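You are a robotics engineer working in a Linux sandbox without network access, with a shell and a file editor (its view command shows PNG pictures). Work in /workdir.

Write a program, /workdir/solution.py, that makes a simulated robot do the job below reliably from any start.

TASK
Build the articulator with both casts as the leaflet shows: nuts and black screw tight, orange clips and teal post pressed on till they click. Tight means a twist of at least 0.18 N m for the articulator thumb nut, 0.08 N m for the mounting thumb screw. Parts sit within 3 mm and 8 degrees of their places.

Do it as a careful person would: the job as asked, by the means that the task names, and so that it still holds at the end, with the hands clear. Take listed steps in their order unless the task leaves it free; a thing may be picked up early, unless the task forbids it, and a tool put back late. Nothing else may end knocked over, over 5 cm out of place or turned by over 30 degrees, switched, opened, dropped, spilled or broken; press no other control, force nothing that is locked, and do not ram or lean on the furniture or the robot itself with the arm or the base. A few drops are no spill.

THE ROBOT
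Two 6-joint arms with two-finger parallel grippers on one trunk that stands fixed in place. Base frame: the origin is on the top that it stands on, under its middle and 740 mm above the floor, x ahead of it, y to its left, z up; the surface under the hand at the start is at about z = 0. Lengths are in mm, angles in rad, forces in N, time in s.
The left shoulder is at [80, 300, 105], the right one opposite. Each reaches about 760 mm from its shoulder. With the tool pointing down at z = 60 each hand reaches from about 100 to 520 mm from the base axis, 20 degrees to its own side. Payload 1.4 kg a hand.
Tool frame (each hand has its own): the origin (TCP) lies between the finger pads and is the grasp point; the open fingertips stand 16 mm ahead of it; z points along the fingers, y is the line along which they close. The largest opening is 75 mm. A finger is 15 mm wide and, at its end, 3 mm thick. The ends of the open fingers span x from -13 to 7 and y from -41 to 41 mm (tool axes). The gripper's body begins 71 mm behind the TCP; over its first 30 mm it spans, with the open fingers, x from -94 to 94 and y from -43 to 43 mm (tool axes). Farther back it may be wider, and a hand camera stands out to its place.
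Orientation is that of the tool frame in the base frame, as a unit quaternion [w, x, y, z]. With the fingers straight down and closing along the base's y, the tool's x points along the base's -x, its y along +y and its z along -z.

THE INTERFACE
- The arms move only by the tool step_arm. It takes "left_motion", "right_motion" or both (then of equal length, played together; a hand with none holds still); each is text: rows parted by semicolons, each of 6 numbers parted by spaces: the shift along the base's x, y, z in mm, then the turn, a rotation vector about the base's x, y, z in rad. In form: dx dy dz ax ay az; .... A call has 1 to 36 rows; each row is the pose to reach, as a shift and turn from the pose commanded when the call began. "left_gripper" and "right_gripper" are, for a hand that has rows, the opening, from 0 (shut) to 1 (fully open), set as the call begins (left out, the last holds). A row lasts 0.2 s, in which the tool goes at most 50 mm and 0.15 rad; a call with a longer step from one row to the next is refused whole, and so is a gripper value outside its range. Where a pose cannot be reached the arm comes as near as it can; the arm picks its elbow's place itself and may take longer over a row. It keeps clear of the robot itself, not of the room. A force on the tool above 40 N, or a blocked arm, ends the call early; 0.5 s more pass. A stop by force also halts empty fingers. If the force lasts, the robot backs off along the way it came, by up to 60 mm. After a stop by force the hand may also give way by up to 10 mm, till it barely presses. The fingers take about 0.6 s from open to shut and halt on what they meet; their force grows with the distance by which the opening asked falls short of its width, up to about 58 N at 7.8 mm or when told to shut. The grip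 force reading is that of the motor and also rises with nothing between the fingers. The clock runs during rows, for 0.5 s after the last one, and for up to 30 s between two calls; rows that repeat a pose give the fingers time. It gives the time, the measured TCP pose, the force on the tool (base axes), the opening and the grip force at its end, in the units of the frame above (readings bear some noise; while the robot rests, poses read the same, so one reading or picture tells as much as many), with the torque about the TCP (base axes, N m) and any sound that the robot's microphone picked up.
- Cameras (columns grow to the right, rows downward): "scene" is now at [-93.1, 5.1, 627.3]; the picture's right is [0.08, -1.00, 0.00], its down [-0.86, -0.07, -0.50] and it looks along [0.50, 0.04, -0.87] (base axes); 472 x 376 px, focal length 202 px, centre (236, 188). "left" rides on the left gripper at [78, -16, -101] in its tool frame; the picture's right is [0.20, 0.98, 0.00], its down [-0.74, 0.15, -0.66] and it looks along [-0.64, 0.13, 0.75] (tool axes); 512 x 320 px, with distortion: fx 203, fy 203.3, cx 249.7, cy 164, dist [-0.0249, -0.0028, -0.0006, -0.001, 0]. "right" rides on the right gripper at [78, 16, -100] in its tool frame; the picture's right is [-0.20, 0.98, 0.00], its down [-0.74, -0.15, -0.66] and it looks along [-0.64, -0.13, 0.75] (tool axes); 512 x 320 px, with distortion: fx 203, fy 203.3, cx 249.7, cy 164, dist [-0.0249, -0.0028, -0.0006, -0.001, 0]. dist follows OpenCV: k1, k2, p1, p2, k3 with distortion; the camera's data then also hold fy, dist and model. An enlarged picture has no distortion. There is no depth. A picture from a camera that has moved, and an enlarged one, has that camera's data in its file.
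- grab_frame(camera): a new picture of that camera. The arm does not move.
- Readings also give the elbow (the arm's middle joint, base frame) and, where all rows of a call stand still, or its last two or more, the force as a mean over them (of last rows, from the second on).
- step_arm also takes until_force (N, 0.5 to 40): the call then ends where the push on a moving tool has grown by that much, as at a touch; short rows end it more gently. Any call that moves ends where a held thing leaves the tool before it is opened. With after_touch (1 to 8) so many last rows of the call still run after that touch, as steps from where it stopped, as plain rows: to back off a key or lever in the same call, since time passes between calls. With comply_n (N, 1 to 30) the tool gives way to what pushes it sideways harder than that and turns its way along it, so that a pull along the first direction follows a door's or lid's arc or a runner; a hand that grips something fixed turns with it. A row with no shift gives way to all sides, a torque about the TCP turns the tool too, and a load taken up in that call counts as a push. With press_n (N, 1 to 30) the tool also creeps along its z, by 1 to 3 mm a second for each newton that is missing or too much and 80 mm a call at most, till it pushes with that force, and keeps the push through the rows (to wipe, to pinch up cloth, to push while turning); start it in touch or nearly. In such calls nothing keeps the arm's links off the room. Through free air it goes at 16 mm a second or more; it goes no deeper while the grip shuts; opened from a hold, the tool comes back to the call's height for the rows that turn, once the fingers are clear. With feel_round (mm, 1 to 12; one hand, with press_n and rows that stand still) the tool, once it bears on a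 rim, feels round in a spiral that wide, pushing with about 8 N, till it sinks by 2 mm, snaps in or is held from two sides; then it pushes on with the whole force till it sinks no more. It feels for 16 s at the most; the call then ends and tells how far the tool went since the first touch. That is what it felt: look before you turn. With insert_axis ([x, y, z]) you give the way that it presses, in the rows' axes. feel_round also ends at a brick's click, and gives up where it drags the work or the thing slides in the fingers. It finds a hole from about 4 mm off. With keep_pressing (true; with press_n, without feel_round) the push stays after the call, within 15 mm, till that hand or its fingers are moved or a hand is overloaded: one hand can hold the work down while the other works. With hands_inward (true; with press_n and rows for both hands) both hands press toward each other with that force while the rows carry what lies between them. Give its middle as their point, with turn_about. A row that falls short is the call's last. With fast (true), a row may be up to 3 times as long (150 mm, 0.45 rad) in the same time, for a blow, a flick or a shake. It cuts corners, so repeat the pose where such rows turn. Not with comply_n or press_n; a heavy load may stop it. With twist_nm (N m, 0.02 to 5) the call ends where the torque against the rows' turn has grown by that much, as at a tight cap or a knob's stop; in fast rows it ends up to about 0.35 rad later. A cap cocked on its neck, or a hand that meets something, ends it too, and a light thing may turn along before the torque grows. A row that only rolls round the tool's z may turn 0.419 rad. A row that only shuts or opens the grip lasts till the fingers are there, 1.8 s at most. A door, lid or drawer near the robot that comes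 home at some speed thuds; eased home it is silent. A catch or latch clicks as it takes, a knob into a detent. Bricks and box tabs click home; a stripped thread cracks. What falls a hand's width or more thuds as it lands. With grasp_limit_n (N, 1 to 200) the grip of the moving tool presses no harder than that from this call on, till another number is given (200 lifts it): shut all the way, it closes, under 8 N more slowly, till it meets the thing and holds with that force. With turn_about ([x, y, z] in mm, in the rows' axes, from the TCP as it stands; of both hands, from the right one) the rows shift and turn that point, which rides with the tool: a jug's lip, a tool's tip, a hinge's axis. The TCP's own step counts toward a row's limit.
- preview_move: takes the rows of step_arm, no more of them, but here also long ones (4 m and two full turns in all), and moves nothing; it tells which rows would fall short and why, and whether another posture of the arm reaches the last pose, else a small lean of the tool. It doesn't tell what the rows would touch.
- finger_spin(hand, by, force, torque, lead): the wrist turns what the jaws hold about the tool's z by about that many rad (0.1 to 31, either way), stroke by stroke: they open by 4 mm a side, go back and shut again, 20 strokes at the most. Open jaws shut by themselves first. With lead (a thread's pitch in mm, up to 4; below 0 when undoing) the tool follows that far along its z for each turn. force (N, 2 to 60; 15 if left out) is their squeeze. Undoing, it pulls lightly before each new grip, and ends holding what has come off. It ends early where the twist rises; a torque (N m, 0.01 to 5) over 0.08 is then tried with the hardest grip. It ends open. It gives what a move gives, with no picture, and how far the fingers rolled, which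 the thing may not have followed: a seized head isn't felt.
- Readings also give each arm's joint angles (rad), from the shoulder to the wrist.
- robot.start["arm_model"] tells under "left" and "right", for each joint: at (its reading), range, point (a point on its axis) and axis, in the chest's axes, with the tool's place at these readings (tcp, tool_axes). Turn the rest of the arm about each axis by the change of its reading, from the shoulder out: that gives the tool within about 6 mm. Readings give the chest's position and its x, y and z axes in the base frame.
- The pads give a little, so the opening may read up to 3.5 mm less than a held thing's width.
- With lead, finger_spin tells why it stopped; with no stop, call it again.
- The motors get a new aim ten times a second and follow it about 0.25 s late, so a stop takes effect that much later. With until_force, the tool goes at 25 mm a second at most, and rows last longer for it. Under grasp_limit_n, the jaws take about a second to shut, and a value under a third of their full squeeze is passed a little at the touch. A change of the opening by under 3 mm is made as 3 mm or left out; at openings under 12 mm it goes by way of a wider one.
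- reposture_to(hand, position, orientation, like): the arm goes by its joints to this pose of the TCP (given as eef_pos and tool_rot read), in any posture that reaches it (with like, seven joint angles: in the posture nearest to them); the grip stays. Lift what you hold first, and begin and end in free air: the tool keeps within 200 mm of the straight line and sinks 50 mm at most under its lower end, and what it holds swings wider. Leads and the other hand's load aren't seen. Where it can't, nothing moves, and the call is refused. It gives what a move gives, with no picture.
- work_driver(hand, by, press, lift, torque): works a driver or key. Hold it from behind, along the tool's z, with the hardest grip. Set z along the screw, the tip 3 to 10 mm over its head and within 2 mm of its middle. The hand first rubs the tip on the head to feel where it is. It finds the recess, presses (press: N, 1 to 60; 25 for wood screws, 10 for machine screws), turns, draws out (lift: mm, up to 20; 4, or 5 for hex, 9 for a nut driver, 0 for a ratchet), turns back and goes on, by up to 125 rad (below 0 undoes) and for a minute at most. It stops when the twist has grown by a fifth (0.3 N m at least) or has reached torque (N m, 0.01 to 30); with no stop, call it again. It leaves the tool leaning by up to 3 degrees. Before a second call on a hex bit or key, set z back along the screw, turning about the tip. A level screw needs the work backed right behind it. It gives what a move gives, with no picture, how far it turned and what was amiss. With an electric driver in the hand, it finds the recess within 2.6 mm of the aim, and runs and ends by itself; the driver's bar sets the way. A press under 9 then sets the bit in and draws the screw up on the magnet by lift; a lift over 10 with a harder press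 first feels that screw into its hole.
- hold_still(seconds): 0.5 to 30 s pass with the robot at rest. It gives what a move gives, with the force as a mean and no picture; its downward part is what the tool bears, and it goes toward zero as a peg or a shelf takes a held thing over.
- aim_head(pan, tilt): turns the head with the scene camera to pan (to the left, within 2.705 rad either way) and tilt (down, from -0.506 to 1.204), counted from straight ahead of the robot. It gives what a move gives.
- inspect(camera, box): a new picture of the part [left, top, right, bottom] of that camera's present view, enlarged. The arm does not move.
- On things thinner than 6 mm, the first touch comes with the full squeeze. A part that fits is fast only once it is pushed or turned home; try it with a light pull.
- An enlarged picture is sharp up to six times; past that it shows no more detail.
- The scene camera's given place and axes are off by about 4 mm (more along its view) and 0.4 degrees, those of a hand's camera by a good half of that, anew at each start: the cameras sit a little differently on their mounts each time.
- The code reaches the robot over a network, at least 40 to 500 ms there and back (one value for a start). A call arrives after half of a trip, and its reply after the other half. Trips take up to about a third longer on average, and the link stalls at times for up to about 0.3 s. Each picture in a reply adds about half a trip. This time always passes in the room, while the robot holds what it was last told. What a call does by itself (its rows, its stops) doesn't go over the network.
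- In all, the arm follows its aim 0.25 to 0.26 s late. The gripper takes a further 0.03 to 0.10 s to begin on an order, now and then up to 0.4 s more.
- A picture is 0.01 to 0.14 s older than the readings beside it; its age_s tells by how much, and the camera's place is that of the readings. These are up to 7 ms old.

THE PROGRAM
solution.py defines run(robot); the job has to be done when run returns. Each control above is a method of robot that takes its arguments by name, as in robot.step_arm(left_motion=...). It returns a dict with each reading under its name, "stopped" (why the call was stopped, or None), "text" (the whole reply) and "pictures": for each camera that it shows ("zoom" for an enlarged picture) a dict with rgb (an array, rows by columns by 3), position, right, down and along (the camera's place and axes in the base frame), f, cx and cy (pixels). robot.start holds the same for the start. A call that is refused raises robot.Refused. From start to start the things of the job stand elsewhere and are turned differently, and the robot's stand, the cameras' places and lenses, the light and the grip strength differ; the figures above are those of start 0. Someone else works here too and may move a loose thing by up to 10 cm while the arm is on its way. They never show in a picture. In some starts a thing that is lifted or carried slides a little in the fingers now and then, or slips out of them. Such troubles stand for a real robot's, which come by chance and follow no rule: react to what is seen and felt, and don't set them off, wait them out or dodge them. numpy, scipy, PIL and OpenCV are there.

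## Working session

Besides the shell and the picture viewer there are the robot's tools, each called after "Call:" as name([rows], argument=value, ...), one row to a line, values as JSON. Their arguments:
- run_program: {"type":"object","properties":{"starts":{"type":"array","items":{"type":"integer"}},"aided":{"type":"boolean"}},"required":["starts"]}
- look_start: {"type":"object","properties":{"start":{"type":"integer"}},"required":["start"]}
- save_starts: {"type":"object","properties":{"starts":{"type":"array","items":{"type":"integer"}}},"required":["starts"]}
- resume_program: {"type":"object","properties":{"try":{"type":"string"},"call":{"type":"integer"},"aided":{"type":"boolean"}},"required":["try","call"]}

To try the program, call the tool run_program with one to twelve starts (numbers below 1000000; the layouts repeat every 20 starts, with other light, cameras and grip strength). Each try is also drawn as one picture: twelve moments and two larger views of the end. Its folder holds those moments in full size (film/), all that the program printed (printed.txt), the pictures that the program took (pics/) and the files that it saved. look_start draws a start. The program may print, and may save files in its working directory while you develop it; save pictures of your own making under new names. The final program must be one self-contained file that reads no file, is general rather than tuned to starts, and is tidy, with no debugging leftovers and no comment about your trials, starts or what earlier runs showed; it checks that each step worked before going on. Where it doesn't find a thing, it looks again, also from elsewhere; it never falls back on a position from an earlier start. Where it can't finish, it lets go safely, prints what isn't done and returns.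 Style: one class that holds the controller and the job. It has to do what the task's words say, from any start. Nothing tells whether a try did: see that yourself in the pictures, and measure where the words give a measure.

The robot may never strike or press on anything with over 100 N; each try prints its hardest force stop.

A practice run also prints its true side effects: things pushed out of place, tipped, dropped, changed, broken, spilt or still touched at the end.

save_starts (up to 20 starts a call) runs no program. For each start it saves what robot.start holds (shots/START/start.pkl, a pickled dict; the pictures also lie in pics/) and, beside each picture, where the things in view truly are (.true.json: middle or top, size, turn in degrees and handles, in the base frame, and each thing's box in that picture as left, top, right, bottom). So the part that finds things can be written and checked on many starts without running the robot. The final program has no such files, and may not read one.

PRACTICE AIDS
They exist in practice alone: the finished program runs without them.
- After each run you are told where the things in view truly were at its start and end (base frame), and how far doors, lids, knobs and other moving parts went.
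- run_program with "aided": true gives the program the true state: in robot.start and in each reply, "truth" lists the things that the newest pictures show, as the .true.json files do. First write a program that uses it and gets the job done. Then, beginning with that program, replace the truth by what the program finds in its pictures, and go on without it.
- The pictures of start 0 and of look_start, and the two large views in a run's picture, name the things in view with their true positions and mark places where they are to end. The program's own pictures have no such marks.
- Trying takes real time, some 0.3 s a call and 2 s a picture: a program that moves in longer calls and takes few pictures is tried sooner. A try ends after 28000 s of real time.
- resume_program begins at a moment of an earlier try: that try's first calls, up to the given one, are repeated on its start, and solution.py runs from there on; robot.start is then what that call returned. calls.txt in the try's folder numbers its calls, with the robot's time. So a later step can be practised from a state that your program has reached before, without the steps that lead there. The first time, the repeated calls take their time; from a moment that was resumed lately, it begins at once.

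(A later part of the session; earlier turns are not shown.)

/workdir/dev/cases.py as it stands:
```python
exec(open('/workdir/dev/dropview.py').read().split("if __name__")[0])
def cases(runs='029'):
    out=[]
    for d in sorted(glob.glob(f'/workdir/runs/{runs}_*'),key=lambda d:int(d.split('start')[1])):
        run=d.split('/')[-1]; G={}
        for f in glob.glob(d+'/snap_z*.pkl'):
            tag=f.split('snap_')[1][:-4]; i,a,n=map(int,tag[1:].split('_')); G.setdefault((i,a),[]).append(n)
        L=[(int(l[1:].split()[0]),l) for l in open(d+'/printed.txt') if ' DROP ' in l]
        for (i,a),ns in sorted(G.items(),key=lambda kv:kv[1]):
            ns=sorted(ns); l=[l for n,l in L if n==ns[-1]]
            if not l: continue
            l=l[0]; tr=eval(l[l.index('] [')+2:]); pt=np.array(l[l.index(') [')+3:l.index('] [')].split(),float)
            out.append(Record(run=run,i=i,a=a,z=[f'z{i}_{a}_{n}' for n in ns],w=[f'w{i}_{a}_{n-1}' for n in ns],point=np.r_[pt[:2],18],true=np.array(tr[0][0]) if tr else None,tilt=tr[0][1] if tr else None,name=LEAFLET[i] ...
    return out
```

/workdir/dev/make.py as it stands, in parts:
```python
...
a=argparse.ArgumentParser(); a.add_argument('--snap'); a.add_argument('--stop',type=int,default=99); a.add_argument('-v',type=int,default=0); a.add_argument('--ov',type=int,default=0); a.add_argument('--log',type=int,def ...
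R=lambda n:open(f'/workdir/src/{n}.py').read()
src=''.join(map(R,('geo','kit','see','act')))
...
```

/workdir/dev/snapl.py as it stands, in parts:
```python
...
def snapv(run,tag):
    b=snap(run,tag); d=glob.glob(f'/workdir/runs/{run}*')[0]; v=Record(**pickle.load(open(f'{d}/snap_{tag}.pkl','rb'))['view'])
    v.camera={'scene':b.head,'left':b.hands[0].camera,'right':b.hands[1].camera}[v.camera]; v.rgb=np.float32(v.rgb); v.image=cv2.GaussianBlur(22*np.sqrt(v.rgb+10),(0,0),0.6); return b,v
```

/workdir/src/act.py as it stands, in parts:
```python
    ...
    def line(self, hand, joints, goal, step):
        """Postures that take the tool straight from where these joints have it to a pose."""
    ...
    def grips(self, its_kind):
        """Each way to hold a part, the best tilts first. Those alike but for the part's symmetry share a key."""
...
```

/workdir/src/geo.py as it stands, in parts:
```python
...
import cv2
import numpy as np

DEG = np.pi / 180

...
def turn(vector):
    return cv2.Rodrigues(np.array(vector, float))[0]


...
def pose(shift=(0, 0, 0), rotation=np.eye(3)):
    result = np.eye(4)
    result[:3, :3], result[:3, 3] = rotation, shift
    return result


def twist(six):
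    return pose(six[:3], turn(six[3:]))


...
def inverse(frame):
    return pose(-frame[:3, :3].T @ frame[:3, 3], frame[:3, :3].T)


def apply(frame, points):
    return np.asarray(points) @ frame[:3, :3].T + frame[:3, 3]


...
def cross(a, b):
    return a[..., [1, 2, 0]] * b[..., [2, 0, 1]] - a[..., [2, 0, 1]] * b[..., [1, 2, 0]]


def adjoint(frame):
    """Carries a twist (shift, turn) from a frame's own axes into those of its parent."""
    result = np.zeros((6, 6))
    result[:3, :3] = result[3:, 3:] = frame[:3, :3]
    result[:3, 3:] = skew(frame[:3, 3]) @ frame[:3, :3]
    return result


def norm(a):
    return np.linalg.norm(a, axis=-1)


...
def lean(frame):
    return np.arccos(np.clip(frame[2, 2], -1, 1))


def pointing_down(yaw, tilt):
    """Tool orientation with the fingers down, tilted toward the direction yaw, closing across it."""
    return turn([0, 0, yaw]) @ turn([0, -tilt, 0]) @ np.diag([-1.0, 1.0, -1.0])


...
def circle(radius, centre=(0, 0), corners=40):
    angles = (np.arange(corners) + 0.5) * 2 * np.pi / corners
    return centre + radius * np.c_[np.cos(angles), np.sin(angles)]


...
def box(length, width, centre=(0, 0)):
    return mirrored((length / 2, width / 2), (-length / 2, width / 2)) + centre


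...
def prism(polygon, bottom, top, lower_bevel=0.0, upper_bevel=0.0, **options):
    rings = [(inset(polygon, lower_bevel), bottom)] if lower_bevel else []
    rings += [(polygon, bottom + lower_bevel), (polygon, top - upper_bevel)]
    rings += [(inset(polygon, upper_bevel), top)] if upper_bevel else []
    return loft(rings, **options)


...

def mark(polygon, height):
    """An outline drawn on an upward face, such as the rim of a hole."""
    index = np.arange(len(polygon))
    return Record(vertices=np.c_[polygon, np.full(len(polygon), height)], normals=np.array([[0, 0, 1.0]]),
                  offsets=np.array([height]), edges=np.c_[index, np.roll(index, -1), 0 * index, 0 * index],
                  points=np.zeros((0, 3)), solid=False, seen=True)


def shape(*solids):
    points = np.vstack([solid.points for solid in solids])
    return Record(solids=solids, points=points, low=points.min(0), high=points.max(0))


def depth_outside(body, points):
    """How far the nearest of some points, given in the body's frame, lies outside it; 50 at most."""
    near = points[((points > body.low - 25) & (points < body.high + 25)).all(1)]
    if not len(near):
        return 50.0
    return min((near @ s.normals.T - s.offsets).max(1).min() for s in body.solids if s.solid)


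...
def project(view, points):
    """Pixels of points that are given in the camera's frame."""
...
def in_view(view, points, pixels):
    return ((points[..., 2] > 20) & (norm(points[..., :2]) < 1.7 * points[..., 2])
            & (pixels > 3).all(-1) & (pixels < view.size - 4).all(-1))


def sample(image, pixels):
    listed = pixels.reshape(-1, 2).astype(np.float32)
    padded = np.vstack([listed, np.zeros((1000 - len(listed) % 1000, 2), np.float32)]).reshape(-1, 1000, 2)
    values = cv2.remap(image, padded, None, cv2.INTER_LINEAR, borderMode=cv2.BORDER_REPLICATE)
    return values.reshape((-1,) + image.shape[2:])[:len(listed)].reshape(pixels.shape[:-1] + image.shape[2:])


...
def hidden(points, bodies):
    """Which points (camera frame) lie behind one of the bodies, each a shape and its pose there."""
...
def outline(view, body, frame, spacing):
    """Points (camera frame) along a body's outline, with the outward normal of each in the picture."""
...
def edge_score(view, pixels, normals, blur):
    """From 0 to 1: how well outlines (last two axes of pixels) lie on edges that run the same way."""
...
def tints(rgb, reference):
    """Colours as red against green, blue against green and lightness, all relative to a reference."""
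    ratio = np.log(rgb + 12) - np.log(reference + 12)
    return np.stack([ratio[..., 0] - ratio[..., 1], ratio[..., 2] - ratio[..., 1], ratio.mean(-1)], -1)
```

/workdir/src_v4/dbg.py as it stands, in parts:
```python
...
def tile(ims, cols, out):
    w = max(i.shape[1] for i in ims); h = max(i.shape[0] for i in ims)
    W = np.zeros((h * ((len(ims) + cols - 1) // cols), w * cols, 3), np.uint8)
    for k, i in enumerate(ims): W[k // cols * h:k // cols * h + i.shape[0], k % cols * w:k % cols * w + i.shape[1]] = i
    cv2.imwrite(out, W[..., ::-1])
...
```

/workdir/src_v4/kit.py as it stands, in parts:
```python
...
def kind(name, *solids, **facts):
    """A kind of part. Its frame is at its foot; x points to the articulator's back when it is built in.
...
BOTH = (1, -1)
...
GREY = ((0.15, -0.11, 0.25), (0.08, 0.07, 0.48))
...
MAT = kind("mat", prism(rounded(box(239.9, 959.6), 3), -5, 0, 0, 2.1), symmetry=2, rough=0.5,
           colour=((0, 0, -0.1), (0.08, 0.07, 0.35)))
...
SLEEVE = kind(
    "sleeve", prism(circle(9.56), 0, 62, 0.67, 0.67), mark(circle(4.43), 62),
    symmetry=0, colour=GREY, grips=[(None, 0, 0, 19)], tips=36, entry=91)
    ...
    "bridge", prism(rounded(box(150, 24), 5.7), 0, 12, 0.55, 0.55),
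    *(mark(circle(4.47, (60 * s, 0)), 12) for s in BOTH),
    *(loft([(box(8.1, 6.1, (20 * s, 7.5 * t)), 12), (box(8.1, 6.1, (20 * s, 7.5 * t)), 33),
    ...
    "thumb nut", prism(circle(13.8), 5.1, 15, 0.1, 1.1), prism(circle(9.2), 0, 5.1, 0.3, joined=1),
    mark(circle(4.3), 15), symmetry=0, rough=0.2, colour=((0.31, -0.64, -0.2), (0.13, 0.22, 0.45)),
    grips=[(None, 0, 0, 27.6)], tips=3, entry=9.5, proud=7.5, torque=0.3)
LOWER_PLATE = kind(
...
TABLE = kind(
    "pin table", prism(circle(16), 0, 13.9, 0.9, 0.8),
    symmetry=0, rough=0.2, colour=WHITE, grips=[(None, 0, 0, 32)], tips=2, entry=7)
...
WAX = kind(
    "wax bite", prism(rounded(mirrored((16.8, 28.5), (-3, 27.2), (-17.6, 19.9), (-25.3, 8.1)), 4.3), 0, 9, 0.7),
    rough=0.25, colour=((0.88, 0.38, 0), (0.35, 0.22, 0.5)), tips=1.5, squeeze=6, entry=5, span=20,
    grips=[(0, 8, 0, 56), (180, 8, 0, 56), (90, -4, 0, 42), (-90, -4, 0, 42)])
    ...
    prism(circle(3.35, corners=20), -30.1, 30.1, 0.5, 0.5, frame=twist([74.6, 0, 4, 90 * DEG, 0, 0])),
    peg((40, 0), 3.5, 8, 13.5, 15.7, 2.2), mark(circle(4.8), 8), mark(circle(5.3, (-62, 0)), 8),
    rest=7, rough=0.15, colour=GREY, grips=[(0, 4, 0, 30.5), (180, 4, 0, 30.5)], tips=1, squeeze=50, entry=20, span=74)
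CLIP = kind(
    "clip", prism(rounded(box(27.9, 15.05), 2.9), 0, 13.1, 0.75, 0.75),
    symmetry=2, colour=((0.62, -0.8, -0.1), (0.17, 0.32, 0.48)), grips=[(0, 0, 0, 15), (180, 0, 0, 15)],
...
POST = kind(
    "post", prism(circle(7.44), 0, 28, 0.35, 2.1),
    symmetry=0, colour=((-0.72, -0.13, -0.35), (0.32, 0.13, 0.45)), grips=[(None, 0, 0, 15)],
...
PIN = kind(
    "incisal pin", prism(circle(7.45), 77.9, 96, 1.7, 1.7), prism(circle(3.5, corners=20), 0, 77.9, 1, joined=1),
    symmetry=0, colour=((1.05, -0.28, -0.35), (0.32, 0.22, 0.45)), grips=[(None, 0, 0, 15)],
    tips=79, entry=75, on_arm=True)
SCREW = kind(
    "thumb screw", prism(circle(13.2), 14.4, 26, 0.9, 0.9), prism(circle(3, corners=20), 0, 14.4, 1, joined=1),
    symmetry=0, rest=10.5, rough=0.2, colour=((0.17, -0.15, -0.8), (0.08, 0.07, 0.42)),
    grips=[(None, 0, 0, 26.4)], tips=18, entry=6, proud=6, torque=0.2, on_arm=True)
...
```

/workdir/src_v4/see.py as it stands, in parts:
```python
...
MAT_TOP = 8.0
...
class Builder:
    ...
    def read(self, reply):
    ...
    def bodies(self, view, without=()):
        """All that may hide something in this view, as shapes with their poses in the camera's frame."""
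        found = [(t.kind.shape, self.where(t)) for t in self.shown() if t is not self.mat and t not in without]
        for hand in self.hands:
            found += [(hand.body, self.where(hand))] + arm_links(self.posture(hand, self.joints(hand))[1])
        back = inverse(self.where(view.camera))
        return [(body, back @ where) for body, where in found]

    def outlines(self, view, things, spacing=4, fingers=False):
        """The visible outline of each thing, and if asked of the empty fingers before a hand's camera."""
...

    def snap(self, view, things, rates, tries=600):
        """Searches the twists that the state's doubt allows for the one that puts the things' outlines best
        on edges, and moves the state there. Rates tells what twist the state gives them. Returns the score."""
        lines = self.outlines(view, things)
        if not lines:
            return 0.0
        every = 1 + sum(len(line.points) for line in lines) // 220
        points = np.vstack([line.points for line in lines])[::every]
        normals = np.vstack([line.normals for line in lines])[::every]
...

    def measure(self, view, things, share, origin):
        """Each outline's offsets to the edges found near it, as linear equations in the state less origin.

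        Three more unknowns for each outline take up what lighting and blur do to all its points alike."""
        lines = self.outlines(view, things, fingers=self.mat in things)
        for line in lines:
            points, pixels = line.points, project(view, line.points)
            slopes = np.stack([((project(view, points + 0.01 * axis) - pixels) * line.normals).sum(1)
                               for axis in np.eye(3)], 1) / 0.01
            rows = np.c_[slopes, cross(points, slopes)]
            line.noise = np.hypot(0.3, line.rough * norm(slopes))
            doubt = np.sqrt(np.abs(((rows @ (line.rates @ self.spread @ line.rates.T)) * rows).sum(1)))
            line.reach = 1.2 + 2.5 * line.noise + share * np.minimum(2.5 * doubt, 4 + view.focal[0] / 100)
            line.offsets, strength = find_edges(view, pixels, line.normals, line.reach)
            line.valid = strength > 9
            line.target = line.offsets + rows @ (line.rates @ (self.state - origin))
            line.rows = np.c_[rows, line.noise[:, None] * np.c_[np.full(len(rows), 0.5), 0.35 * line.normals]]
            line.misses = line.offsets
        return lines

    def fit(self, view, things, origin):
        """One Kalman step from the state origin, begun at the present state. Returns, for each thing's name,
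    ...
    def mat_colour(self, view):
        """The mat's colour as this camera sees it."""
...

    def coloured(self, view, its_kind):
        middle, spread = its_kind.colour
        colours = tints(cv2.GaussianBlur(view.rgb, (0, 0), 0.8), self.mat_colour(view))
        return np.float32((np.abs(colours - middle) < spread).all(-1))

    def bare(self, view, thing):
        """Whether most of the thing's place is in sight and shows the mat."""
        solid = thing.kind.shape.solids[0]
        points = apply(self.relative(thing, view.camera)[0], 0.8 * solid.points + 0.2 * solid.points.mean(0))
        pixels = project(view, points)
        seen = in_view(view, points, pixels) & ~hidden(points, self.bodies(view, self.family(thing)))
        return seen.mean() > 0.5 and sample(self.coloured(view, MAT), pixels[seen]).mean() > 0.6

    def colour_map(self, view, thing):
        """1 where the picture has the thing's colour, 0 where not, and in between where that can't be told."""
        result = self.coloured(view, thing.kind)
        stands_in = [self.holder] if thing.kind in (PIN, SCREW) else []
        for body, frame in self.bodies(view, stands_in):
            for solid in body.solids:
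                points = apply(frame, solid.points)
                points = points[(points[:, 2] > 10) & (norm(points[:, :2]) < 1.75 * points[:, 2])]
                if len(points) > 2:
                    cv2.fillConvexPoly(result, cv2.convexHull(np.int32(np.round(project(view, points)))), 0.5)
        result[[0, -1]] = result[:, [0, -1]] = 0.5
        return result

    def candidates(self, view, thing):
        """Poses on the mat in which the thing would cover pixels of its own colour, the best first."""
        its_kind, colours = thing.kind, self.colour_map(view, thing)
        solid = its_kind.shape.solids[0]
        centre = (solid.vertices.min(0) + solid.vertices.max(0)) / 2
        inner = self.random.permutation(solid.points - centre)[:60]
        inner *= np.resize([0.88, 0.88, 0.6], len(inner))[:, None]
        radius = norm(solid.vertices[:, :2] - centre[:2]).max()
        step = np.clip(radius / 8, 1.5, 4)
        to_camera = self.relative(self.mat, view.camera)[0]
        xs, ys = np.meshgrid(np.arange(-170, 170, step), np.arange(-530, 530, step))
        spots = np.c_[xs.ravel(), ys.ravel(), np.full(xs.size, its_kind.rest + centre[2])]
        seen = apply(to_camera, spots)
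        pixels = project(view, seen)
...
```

View /tmp/m.png

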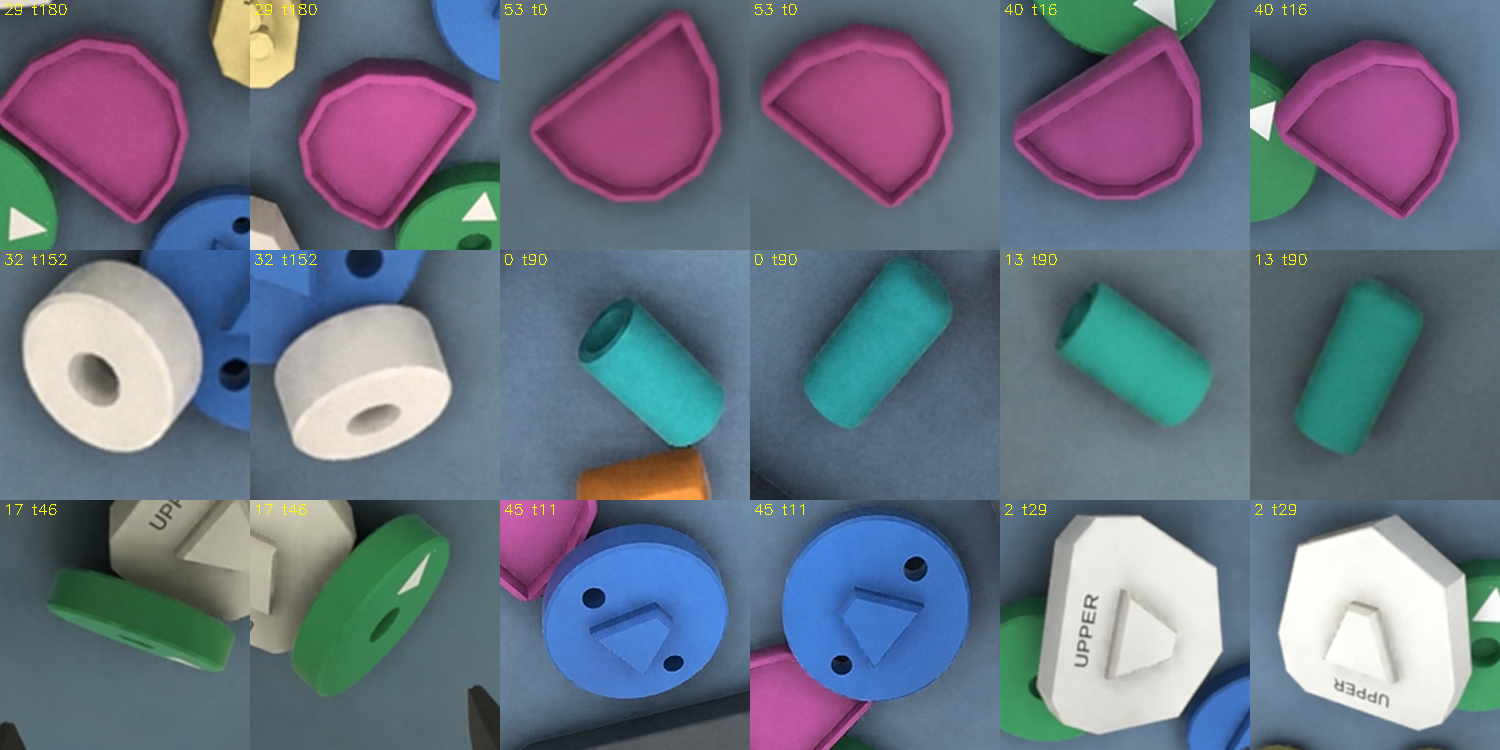

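```bash
cd /workdir && cat > dev/ed.py <<'EOF'
class F:
    def __init__(s,n): s.p=f'/workdir/src/{n}.py'; s.s=open(s.p).read()
    def __enter__(s): return s
    def __exit__(s,t,*a):
        if t is None: open(s.p,'w').write(s.s)
    def rep(s,a,b):
        assert s.s.count(a)==1,(s.s.count(a),a); s.s=s.s.replace(a,b)
    def cut(s,a,b,new):
        assert s.s.count(a)==1,(s.s.count(a),a); i=s.s.index(a); j=s.s.index(b,i+1); s.s=s.s[:i]+new+s.s[j:]
EOF
python3 - <<'EOF'
exec(open('/workdir/dev/ed.py').read())
with F('geo') as f:
    f.cut('def mark(polygon, height):','def depth_outside','''def mark(polygon, height):
    """An outline, such as the rim of a hole, on the underside if height is 0 and else on an upward face."""
    index = np.arange(len(polygon))
    return Record(vertices=np.c_[polygon, np.full(len(polygon), height)], offsets=np.array([height]),
                  normals=np.array([[0, 0, 1.0 if height else -1.0]]), points=np.zeros((0, 3)),
                  edges=np.c_[index, np.roll(index, -1), 0 * index, 0 * index], solid=False, seen=True)


def shape(*solids):
    """A body of solids. The first is its main one, whose middle counts as the body's."""
    points, main = np.vstack([solid.points for solid in solids]), solids[0].vertices
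    middle = (main.min(0) + main.max(0)) / 2
    return Record(solids=solids, points=points, low=points.min(0), high=points.max(0), middle=middle,
                  size=np.ptp(main, axis=0), radius=norm(points - middle).max())


''')
    f.rep('''def pointing_down(yaw, tilt):''','''def all_round(count, spins):
    """Rotations that point z in so many directions spread evenly over the sphere, each with some spins about z."""
    return np.array([turn([0, 0, 2.4 * k]) @ turn([0, np.arccos(height), 0]) @ turn([0, 0, spin])
                     for k, height in enumerate(np.linspace(1, -1, count)) for spin in spins])


def pointing_down(yaw, tilt):''')
with F('kit') as f:
    f.rep('mark(circle(4.43), 62),','mark(circle(4.43), 62), mark(circle(4.43), 0),')
    f.rep('*(mark(circle(4.47, (60 * s, 0)), 12) for s in BOTH),','*(mark(circle(4.47, (60 * s, 0)), z) for s in BOTH for z in (0, 12)),')
    f.rep('''    mark(circle(4.3), 15), symmetry=0, rough=0.2, colour=((0.31, -0.64, -0.2), (0.13, 0.22, 0.45)),
''','''    mark(circle(4.3), 15), mark(circle(4.3), 0),
    symmetry=0, rough=0.2, colour=((0.31, -0.64, -0.2), (0.13, 0.22, 0.45)),
''')
    f.rep('prism(circle(16), 0, 13.9, 0.9, 0.8),','prism(circle(16), 0, 13.9, 0.9, 0.8), mark(circle(5.2), 0),')
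    f.rep('0, 13.1, 0.75, 0.75),','0, 13.1, 0.75, 0.75), mark(box(22.5, 9.5), 0),')
    f.rep('0, 28, 0.35, 2.1),','0, 28, 0.35, 2.1), mark(circle(4.7), 0),')
    f.rep('''mark(circle(4.8), 8), mark(circle(5.3, (-62, 0)), 8),
    rest=7, rough=0.15, colour=GREY, grips=[(0, 4, 0, 30.5), (180, 4, 0, 30.5)], tips=1, squeeze=50, entry=20, span=74)''','''
    *(mark(rim, z) for rim in (circle(4.8), circle(5.3, (-62, 0))) for z in (0, 8)),
    rest=7, rough=0.15, colour=GREY, grips=[(0, 4, 0, 30.5), (180, 4, 0, 30.5)],
    tips=1, squeeze=50, entry=20, span=74)''')
    f.s=f.s.replace(', \n',',\n')
    f.rep('WHITE = ','WOOD = ((0.35, -0.39, 0.1), (0.06, 0.08, 0.4))\nWHITE = ')
with F('see') as f:
    f.cut('    def snap(self, view, things, rates, tries=600):','    def measure(self','''    def climb(self, sights, tries, finest=0.3):
        """Searches six standard normal values for those that put some outlines best on edges, to so many pixels.
        Each sight has a view, points and normals in it, and the twists that the six values give the points.
        Returns the values and their score."""
        def pixels(sight):
            six = draws @ sight.twists.T
            return project(sight.view, sight.points + six[:, None, :3] + cross(six[:, None, 3:], sight.points))

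        draws = self.random.normal(size=(tries, 6))
        draws[0] = 0
        extent = np.median([np.median(norm(moved - moved[0])) for moved in map(pixels, sights)])
        step = 0.4
        while True:
            blur = 4 if extent * step > 7 else 2 if extent * step > 2.5 else 1
            scores = np.average([edge_score(s.view, pixels(s), s.normals, blur) for s in sights], 0,
                                [len(s.points) for s in sights]) - 0.001 * (draws ** 2).sum(1)
            best = np.argsort(-scores)[:tries // 30]
            if extent * step < finest:
                return draws[best[0]], scores[best[0]]
            draws = np.vstack([draws[best], np.repeat(draws[best], 29, 0)
                               + step * self.random.normal(size=(29 * len(best), 6))])
            step *= 0.55

    def snap(self, view, things, rates, tries=600):
        """Searches the twists that the state's doubt allows for the one that puts the things' outlines best
        on edges, and moves the state there. Rates tells what twist the state gives them. Returns the score."""
        lines = self.outlines(view, things)
        if not lines:
            return 0.0
        every = 1 + sum(len(line.points) for line in lines) // 220
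        values, vectors = np.linalg.eigh(rates @ self.spread @ rates.T)
        scale = np.sqrt(np.maximum(values, 1e-12))
        sight = Record(view=view, points=np.vstack([line.points for line in lines])[::every], twists=vectors * scale,
                       normals=np.vstack([line.normals for line in lines])[::every])
        draw, score = self.climb([sight], tries)
        self.state += self.spread @ rates.T @ vectors @ (draw / scale)
        return score

''')
    f.cut('    def coloured(self, view, its_kind):','    def bare(self','''    def coloured(self, view, colour):
        middle, spread = colour
        colours = tints(cv2.GaussianBlur(view.rgb, (0, 0), 0.8), self.mat_colour(view))
        return np.float32((np.abs(colours - middle) < spread).all(-1))

''')
    f.rep('self.coloured(view, MAT)','self.coloured(view, MAT.colour)')
    f.cut('    def colour_map(self, view, thing):','    def candidates(self','''    def covered(self, view, without=()):
        """The pixels that show the robot or a known thing."""
        result = np.zeros(view.rgb.shape[:2], np.uint8)
        for body, frame in self.bodies(view, without):
            for solid in body.solids:
                points = apply(frame, solid.points)
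                points = points[(points[:, 2] > 10) & (norm(points[:, :2]) < 1.75 * points[:, 2])]
                if len(points) > 2:
                    cv2.fillConvexPoly(result, cv2.convexHull(np.int32(np.round(project(view, points)))), 1)
        result[[0, -1]] = result[:, [0, -1]] = 1
        return result > 0

    def colour_map(self, view, thing):
        """1 where the picture has the thing's colour, 0 where not, and in between where that can't be told."""
        stands_in = [self.holder] if thing.kind in (PIN, SCREW) else []
        return np.where(self.covered(view, stands_in), 0.5, self.coloured(view, thing.kind.colour))

''')
    f.rep('''        solid = its_kind.shape.solids[0]
        centre = (solid.vertices.min(0) + solid.vertices.max(0)) / 2
''','''        solid, centre = its_kind.shape.solids[0], its_kind.shape.middle
''')
    f.s+='''
    # ------------------------------------------------------------------ finding a part that may lie anyhow

    def remember(self, view, part):
        """Keeps with a view what is needed to look for a part in it after the camera has moved on."""
        middle, spread = part.kind.colour
        unlike = [t for t in self.things if (np.abs(np.subtract(t.kind.colour[0], middle))
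                                             > 0.7 * np.add(t.kind.colour[1], spread)).any()]
        own = self.coloured(view, part.kind.colour) * (1 - self.coloured(view, WOOD))
        view.colours = np.where(self.covered(view, unlike), 0.45, np.maximum(own, 0.4 * self.covered(view)))
        view.colours = np.float32(view.colours)
        view.back, view.bodies = inverse(self.where(view.camera)), self.bodies(view)
        return view

    @staticmethod
    def hull(views, low, high, step):
        """A grid of points between two corners, and how far the views agree that each has the wanted colour."""
        grid = np.stack(np.meshgrid(*(np.arange(a, b, step) for a, b in zip(low, high)), indexing="ij"), -1)
        votes = []
        for view in views:
            points = apply(view.back, grid)
            pixels = project(view, points)
            votes.append(np.where(in_view(view, points, pixels), sample(view.colours, pixels), 0.45))
        return grid, (np.mean(votes, 0) + np.min(votes, 0)) / 2 * (grid[..., 2] > -step)

    def guesses(self, views, part, point):
        """Poses near a point in which a part would have its own colour in all views, with the share that has."""
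        body, alike = part.kind.shape, part.kind.symmetry
        step, reach = np.clip(norm(body.size) / 18, 2, 3.5), norm(body.size) / 2 + 5
        low, high = np.r_[point[:2] - 55, 0], np.r_[point[:2] + 55, 140]
        grid, votes = self.hull(views, low - reach, high + reach, step)
        centres = np.flatnonzero(((grid > low) & (grid < high)).all(-1))
        rating = uniform_filter(votes, int(body.size.min() / step))
        centres = centres[np.argsort(-rating.ravel()[centres])[:int(150 + 12 * reach)]]
        inner = self.random.permutation(body.solids[0].points - body.middle)[:60]
        inner *= np.resize([0.85, 0.85, 0.55], len(inner))[:, None]
        strides, found = np.array(votes.strides) // votes.itemsize, []
        for rotation in all_round(260, np.arange(0, 360 / alike, 15) * DEG if alike else [0]):
            shares = votes.ravel()[centres[:, None] + np.int64(np.round(inner @ rotation.T / step)) @ strides].mean(1)
            where = pose(grid.reshape(-1, 3)[centres[shares.argmax()]], rotation) @ pose(-body.middle)
            found.append((shares.max(), where))
        return sorted(found, key=lambda guess: -guess[0])[:400 if alike else 260]

    def sharpen(self, views, part, where, shift, degrees, tries):
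        """Fits a part's outline to several views, from a pose that is off by about so much.
        Returns how much speaks for the new pose, the share of its outline's edges that show, and the pose."""
        body, sights = part.kind.shape, []
        deviations = np.repeat([shift, min(degrees * DEG, 2.5 * shift / body.radius)], 3)
        for view in views:
            frame = view.back @ where
            points, normals = outline(view, body, frame, view.focal[0] * body.radius / 1800)
            keep = ~hidden(points, view.bodies + [(body, frame)])
            if keep.any():
                sights.append(Record(view=view, points=points[keep], normals=normals[keep],
                                     twists=adjoint(frame @ pose(body.middle)) * deviations))
        if not sights:
            return -np.inf, 0.0, where
        draw, score = self.climb(sights, tries, shift)
        where = where @ pose(body.middle) @ twist(draw * deviations) @ pose(-body.middle)
        return (score - 0.4) * sum(len(sight.points) for sight in sights), score, where

    def recognise(self, views, part, point):
        """Looks for a part near a point in views from several sides. Tells whether it was found."""
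        rated = [(share, 0, where) for share, where in self.guesses(views, part, point)]
        for count, shift, degrees, tries in ((400, 2, 7, 60), (60, 1.5, 5, 150), (16, 0.7, 3, 150), (6, 0.3, 1, 150)):
            rated = [self.sharpen(views, part, where, shift, degrees, tries) for *_, where in rated[:count]]
            rated.sort(key=lambda guess: -guess[0])
        self.rated = rated
        return rated[0]
'''
with F('geo') as f: f.rep('import numpy as np\n','import numpy as np\nfrom scipy.ndimage import uniform_filter\n')
EOF
cat > dev/trec.py <<'EOF'
exec(open('/workdir/dev/cases.py').read())
def load(c):
    views=[]
    for tag in c.z:
        b,v=snapv(c.run,tag); views.append(b.remember(v,b.parts[c.i]))
    return b,views
def draw(b,v,part,T,c):
    im=np.uint8(v.rgb).copy(); fr=v.back@T; p,_=outline(v,part.kind.shape,fr,4); p=p[~hidden(p,[(part.kind.shape,fr)])]
    for u in project(v,p): cv2.circle(im,(int(u[0]),int(u[1])),1,(255,0,255) if part.kind is not WAX else (255,255,0),-1)
    q=apply(v.back,c.true); u=project(v,q); size=250; s=max(25,part.kind.shape.radius*1.0 if part.kind is not PIN else 60)*1.25*v.focal[0]/q[2]
    return cv2.warpAffine(im,np.array([[size/2/s,0,size/2-u[0]*size/2/s],[0,size/2/s,size/2-u[1]*size/2/s]]),(size,size))
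def one(k):
    c=C[k]; b,views=load(c); part=b.parts[c.i]; t=time.process_time()
    w,s,T=b.recognise(views,part,c.point); B=part.kind.shape
    mid=apply(T,(B.low+B.high)/2); err=norm(mid-c.true); tl=lean(T)/DEG
    dt=abs(tl-c.tilt) if part.kind not in (SLEEVE,WAX) else min(abs(tl-c.tilt),abs(180-tl-c.tilt))
    ok=err<8 and dt<8
    return k,ok,f"{k} {'ok ' if ok else 'BAD'} {c.name[:9]} d{int(norm(c.true[:2]-c.point[:2]))} w{w:.0f} s{s:.2f} e{err:.0f} t{tl:.0f}/{c.tilt} {time.process_time()-t:.0f}s",[] if ok else [draw(b,v,part,T,c) for v in views]
C=cases()
if __name__=='__main__':
    import multiprocessing as mp; cv2.setNumThreads(1)
    ks=[int(x) for x in sys.argv[1].split(',')] if len(sys.argv)>1 else [k for k,c in enumerate(C) if c.true is not None and norm(c.true[:2]-c.point[:2])<42]
    R=mp.get_context('fork').Pool(2).map(one,ks,1)
    print(' | '.join(r[2] for r in R if r[1])); print('\n'.join(r[2] for r in R if not r[1])); print(sum(r[1] for r in R),'of',len(R))
    ims=[i for r in R for i in r[3]][:30]
    if ims: tile(ims,6,'/tmp/m.png')
EOF
export OMP_NUM_THREADS=1 OPENBLAS_NUM_THREADS=1; time python3 dev/trec.py
```

```text
0 ok  post d19 w34 s0.60 e6 t91/90 3s | 2 ok  upper cas d18 w59 s0.81 e4 t29/29 5s | 4 ok  bridge d3 w49 s0.66 e6 t38/36 6s | 6 ok  incisal p d10 w8 s0.53 e7 t93/93 2s | 8 ok  pin table d3 w65 s0.76 e4 t1/0 3s | 9 ok  upper arm d6 w39 s0.72 e4 t0/0 6s | 10 ok  upper cas d5 w58 s0.80 e5 t0/0 4s | 12 ok  incisal p d1 w8 s0.53 e4 t90/93 2s | 13 ok  post d16 w30 s0.59 e4 t92/90 3s | 14 ok  thumb scr d4 w38 s0.70 e4 t4/0 3s | 15 ok  sleeve d3 w44 s0.72 e5 t0/0 3s | 17 ok  upper pla d26 w46 s0.59 e5 t47/46 5s | 18 ok  pin table d6 w58 s0.72 e5 t2/0 3s | 19 ok  incisal p d4 w13 s0.60 e2 t90/90 2s | 20 ok  pin table d2 w70 s0.79 e3 t0/0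 3s | 21 ok  sleeve d1 w37 s0.67 e2 t0/0 3s | 22 ok  sleeve d41 w56 s0.77 e2 t72/108 3s | 23 ok  sleeve d12 w57 s0.79 e1 t72/108 3s | 24 ok  bridge d14 w61 s0.73 e2 t38/39 6s | 25 ok  thumb scr d4 w50 s0.76 e1 t4/0 3s | 26 ok  upper arm d2 w43 s0.70 e1 t3/0 5s | 27 ok  thumb nut d3 w63 s0.67 e3 t1/0 3s | 29 ok  wax bite d2 w36 s0.67 e5 t179/180 4s | 32 ok  pin table d8 w91 s0.80 e4 t152/152 3s | 36 ok  thumb nut d5 w64 s0.68 e5 t1/0 4s | 38 ok  upper arm d23 w59 s0.78 e5 t12/12 6s | 40 ok  wax bite d2 w43 s0.70 e3 t165/16 4s | 41 ok  clip d3 w61 s0.78 e4 t1/0 5s | 46 ok  upper cas d6 w64 s0.82 e2 t0/0 4s | 48 ok  incisal p d11 w12 s0.56 e6 t88/89 2s | 50 ok  sleeve d3 w52 s0.74 e5 t71/108 3s | 51 ok  pin table d10 w70 s0.79 e5 t2/0 3s | 53 ok  wax bite d4 w32 s0.63 e5 t0/0 4s | 54 ok  thumb nut d7 w58 s0.65 e4 t2/0 3s | 55 ok  post d4 w23 s0.56 e4 t0/0 3s | 56 ok  sleeve d21 w40 s0.68 e4 t0/0 3s
1 BAD upper arm d19 w35 s0.65 e11 t91/90 6s
7 BAD clip d5 w57 s0.66 e6 t92/0 5s
16 BAD sleeve d36 w46 s0.74 e65 t90/0 3s
30 BAD clip d3 w50 s0.63 e4 t93/0 5s
34 BAD clip d7 w48 s0.63 e4 t92/0 5s
35 BAD lower cas d7 w41 s0.70 e13 t179/0 4s
37 BAD upper arm d2 w40 s0.72 e8 t122/57 5s
39 BAD upper pla d2 w12 s0.47 e2 t168/0 5s
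42 BAD bridge d6 w12 s0.47 e22 t134/46 6s
43 BAD incisal p d31 w2 s0.48 e112 t73/87 2s
44 BAD clip d24 w22 s0.56 e17 t120/134 4s
45 BAD lower pla d2 w39 s0.62 e6 t168/11 5s
52 BAD clip d4 w49 s0.62 e5 t91/0 4s
57 BAD lower cas d5 w45 s0.71 e13 t168/13 4s
36 of 50
real	1m42.932s
user	3m21.221s
sys	0m1.259s
```

View /tmp/m.png

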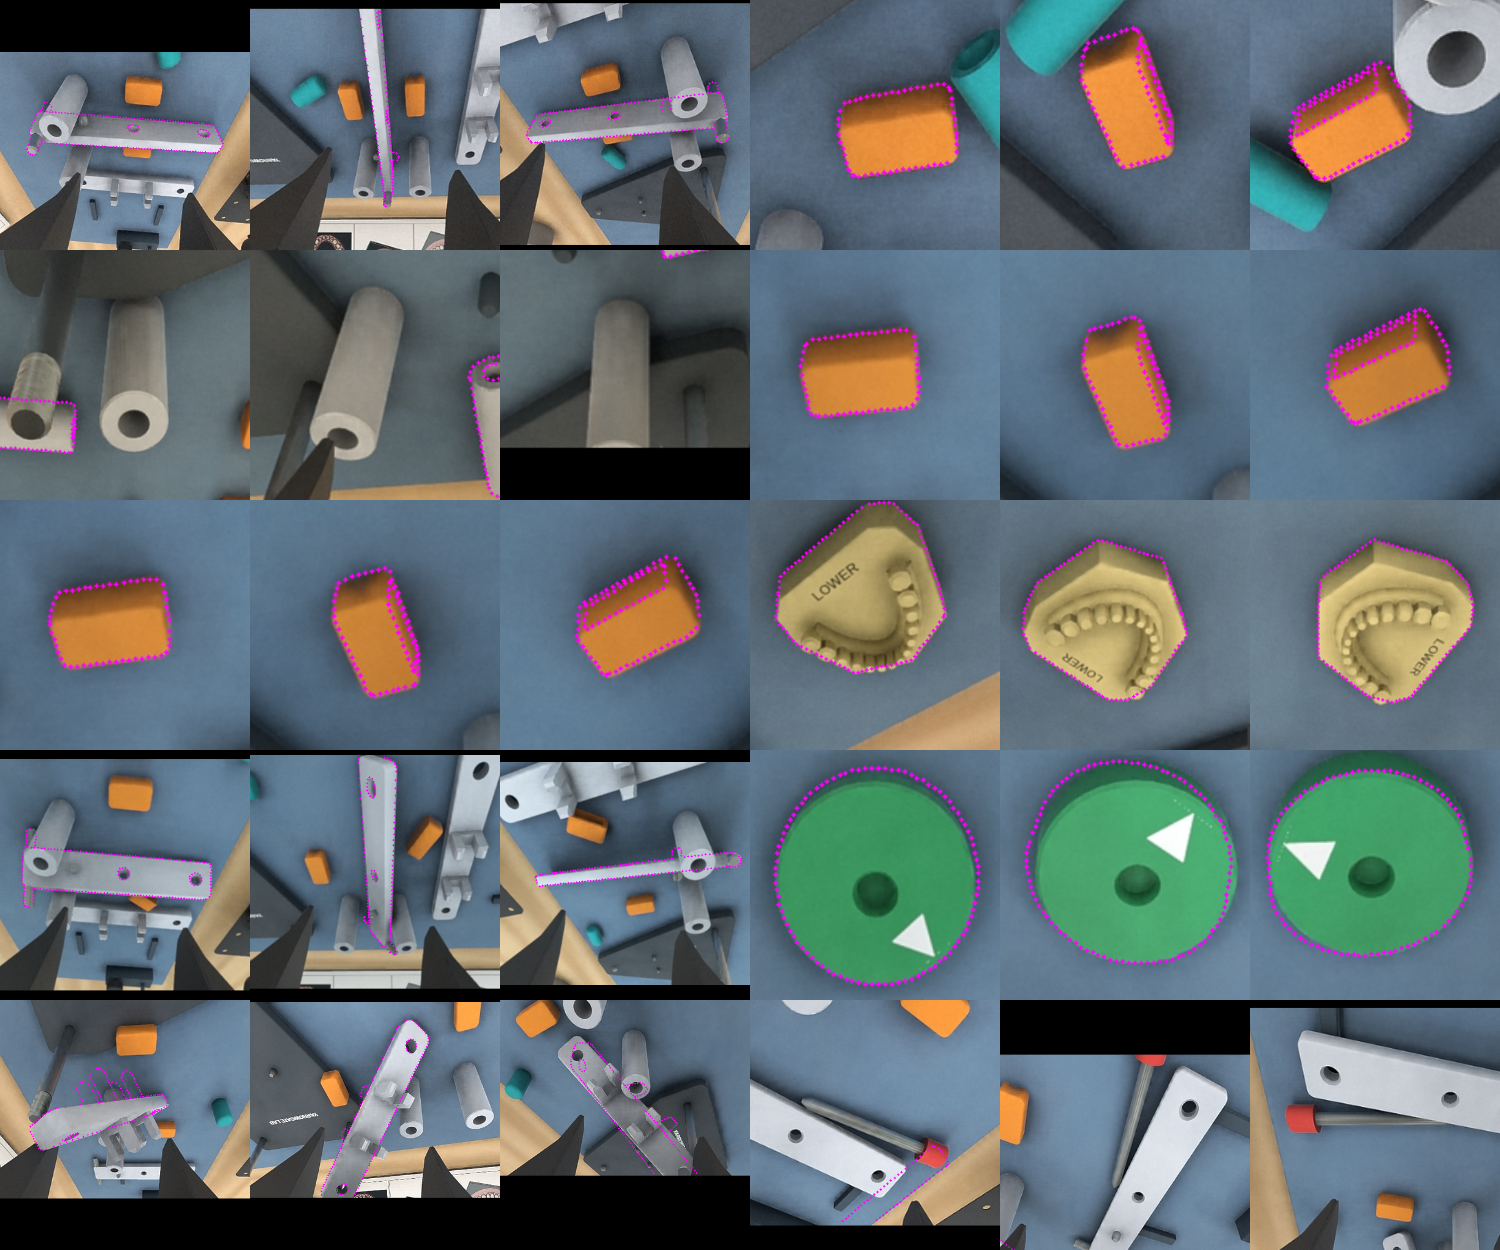

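```bash
cd /workdir && python3 - <<'EOF'
exec(open('/workdir/dev/ed.py').read())
with F('see') as f:
    f.s=f.s[:f.s.index('    @staticmethod\n    def hull(')]+'''    @staticmethod
    def hull(views, low, high, step):
        """A grid of points between two corners, and how much the views speak for each having the wanted colour."""
        grid = np.stack(np.meshgrid(*(np.arange(a, b, step) for a, b in zip(low, high)), indexing="ij"), -1)
        votes = np.zeros(grid.shape[:3], np.float32)
        for view in views:
            points = apply(view.back, grid)
            pixels = project(view, points)
            vote = (sample(view.colours, pixels) - 0.45) * in_view(view, points, pixels)
            votes += np.minimum(vote, 2 * vote)
        return grid, np.where(grid[..., 2] > -step, votes, -1)

    def guesses(self, views, part, point):
        """Poses near a point in which a part would have its own colour in all views, the best first."""
        body, is_round = part.kind.shape, part.kind.grips[0][0] is None
        step, reach = np.clip(norm(body.size) / 18, 2, 3.5), norm(body.size) / 2 + 5
        low, high = np.r_[point[:2] - 55, 0], np.r_[point[:2] + 55, 140]
        grid, votes = self.hull(views, low - reach, high + reach, step)
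        centres = np.flatnonzero(((grid > low) & (grid < high)).all(-1))
        rating = uniform_filter(votes, int(body.size.min() / step))
        centres = centres[np.argsort(-rating.ravel()[centres])[:int(150 + 12 * reach)]]
        inner = self.random.permutation(body.solids[0].points - body.middle)[:60]
        inner *= np.resize([0.85, 0.85, 0.55], len(inner))[:, None]
        strides, found = np.array(votes.strides) // votes.itemsize, []
        for rotation in all_round(300, [0] if is_round else np.arange(0, 360 / part.kind.symmetry, 15) * DEG):
            shares = votes.ravel()[centres[:, None] + np.int64(np.round(inner @ rotation.T / step)) @ strides].mean(1)
            where = pose(grid.reshape(-1, 3)[centres[shares.argmax()]], rotation) @ pose(-body.middle)
            found.append((shares.max(), where))
        return [where for _, where in sorted(found, key=lambda guess: -guess[0])]

    def sharpen(self, views, part, where, shift, tries):
        """Fits a part's outline to some views, from a pose that is off by about shift.
        Returns the new pose, its score on edges and the number of outline points in sight."""
        body, sights = part.kind.shape, []
        deviations = np.repeat([shift, min(4 * DEG, 2.5 / body.radius) * shift], 3)
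        for view in views:
            frame = view.back @ where
            points, normals = outline(view, body, frame, view.focal[0] * body.radius / 2400)
            keep = ~hidden(points, view.bodies + [(body, frame)])
            if keep.any():
                sights.append(Record(view=view, points=points[keep], normals=normals[keep],
                                     twists=adjoint(frame @ pose(body.middle)) * deviations))
        if not sights:
            return Record(where=where, score=0.0, count=1)
        draw, score = self.climb(sights, tries, shift)
        return Record(where=where @ pose(body.middle) @ twist(draw * deviations) @ pose(-body.middle), score=score,
                      count=sum(len(sight.points) for sight in sights))

    def over_floor(self, points):
        """How high the lowest of some points is over the mat, or over the table beside it."""
        points = apply(inverse(self.where(self.mat)), points)
        return (points[:, 2] + MAT_TOP * (np.abs(points[:, :2]) > MAT.shape.high[:2] + 1).any(1)).min()

    @staticmethod
    def look_alikes(its_kind):
        """The turns about a part's middle that leave its main solid where it was, or nearly."""
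        body, main = its_kind.shape, its_kind.shape.solids[0]
        spins = np.arange(0, 360 / its_kind.symmetry, 15) if its_kind.symmetry else [0]
        turns = [pose(body.middle, turn([roll * DEG, 0, 0]) @ turn([0, 0, spin * DEG])) @ pose(-body.middle)
                 for roll in (0, 90, 180, 270) for spin in spins]
        return [turned for turned in turns if (apply(turned, main.vertices) @ main.normals.T - main.offsets).max() < 2]

    def recognise(self, views, part, point):
        """Looks for a part near a point in views from several sides. Tells whether it was found."""
        poses = self.guesses(views, part, point)[:300]
        for shift, tries, kept in ((2, 60, 50), (1.5, 150, 10), (0.7, 150, 1)):
            fits = [self.sharpen(views, part, where, shift, tries) for where in poses]
            poses = [fit.where for fit in sorted(fits, key=lambda fit: (0.4 - fit.score) * fit.count)[:kept]]
        rated = []
        for turned in self.look_alikes(part.kind):
            where = poses[0] @ turned
            for shift in (1.2, 0.5):
                where = self.sharpen(views, part, where, shift, 300).where
            fits = [self.sharpen([view], part, where, 0.3, 150) for view in views]
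            count = sum(fit.count for fit in fits)
            sunk = max(-self.over_floor(apply(where, part.kind.shape.points)) - 2, 0)
            rated.append(Record(where=where, count=count, score=sum(fit.score * fit.count for fit in fits) / count,
                                prior=2 * (lean(where) < 60 * DEG) - 3 * sunk))
        usual = 0.8 * max(fit.score for fit in rated)
        best = max(rated, key=lambda fit: (fit.score - usual) * fit.count + fit.prior)
        self.rated = sorted([((fit.score - usual) * fit.count + fit.prior, fit) for fit in rated], key=lambda r: -r[0])
        return best
'''
EOF
python3 - <<'EOF'
s=open('/workdir/dev/trec.py').read()
s=s.replace("w,s,T=b.recognise(views,part,c.point);","pt=c.point if part.kind is not PIN else c.point+(c.true-c.point)*1.0; r=b.recognise(views,part,pt); T,s=r.where,r.score; w=b.rated[0][0]-b.rated[1][0] if len(b.rated)>1 else 0;")
s=s.replace('''f"{k} {'ok ' if ok else 'BAD'} {c.name[:9]} d{int(norm(c.true[:2]-c.point[:2]))} w{w:.0f} s{s:.2f} e{err:.0f} t{tl:.0f}/{c.tilt} {time.process_time()-t:.0f}s"''','''f"{k} {c.name[:9]} m{w:.0f} s{s:.2f}"+('' if ok else f" e{err:.0f} t{tl:.0f}/{c.tilt} "+str([(round(a),round(lean(x.where)/DEG),round(float(x.score),2),x.count) for a,x in b.rated[:4]]))''')
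open('/workdir/dev/trec.py','w').write(s)
EOF
export OMP_NUM_THREADS=1 OPENBLAS_NUM_THREADS=1; time python3 dev/trec.py
```

```text
0 post m5 s0.60 | 1 upper arm m4 s0.69 | 2 upper cas m14 s0.81 | 4 bridge m23 s0.70 | 6 incisal p m17 s0.58 | 7 clip m8 s0.73 | 8 pin table m42 s0.77 | 9 upper arm m20 s0.71 | 10 upper cas m12 s0.80 | 12 incisal p m15 s0.52 | 13 post m4 s0.59 | 14 thumb scr m22 s0.70 | 15 sleeve m2 s0.72 | 17 upper pla m1 s0.60 | 18 pin table m42 s0.76 | 19 incisal p m15 s0.61 | 20 pin table m42 s0.79 | 21 sleeve m3 s0.67 | 22 sleeve m1 s0.78 | 23 sleeve m0 s0.79 | 24 bridge m46 s0.73 | 25 thumb scr m30 s0.77 | 26 upper arm m17 s0.70 | 27 thumb nut m61 s0.68 | 29 wax bite m2 s0.67 | 30 clip m10 s0.71 | 32 pin table m3 s0.80 | 34 clip m10 s0.70 | 35 lower cas m23 s0.69 | 36 thumb nut m60 s0.68 | 37 upper arm m2 s0.72 | 38 upper arm m2 s0.79 | 39 upper pla m1 s0.62 | 40 wax bite m2 s0.70 | 41 clip m11 s0.78 | 42 bridge m14 s0.55 | 43 incisal p m15 s0.65 | 45 lower pla m0 s0.60 | 46 upper cas m11 s0.82 | 48 incisal p m18 s0.56 | 50 sleeve m0 s0.74 | 51 pin table m45 s0.79 | 52 clip m10 s0.70 | 53 wax bite m2 s0.63 | 54 thumb nut m59 s0.66 | 55 post m24 s0.56 | 56 sleeve m2 s0.68 | 57 lower cas m18 s0.72
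16 sleeve m0 s0.74 e65 t90/0 [(26, 90, 0.74, 179), (26, 90, 0.74, 180)]
44 clip m7 s0.59 e17 t60/134 [(16, 60, 0.59, 115), (8, 121, 0.53, 135), (3, 50, 0.48, 157), (1, 131, 0.48, 160)]
48 of 50
real	1m52.524s
user	3m41.176s
sys	0m1.148s
```

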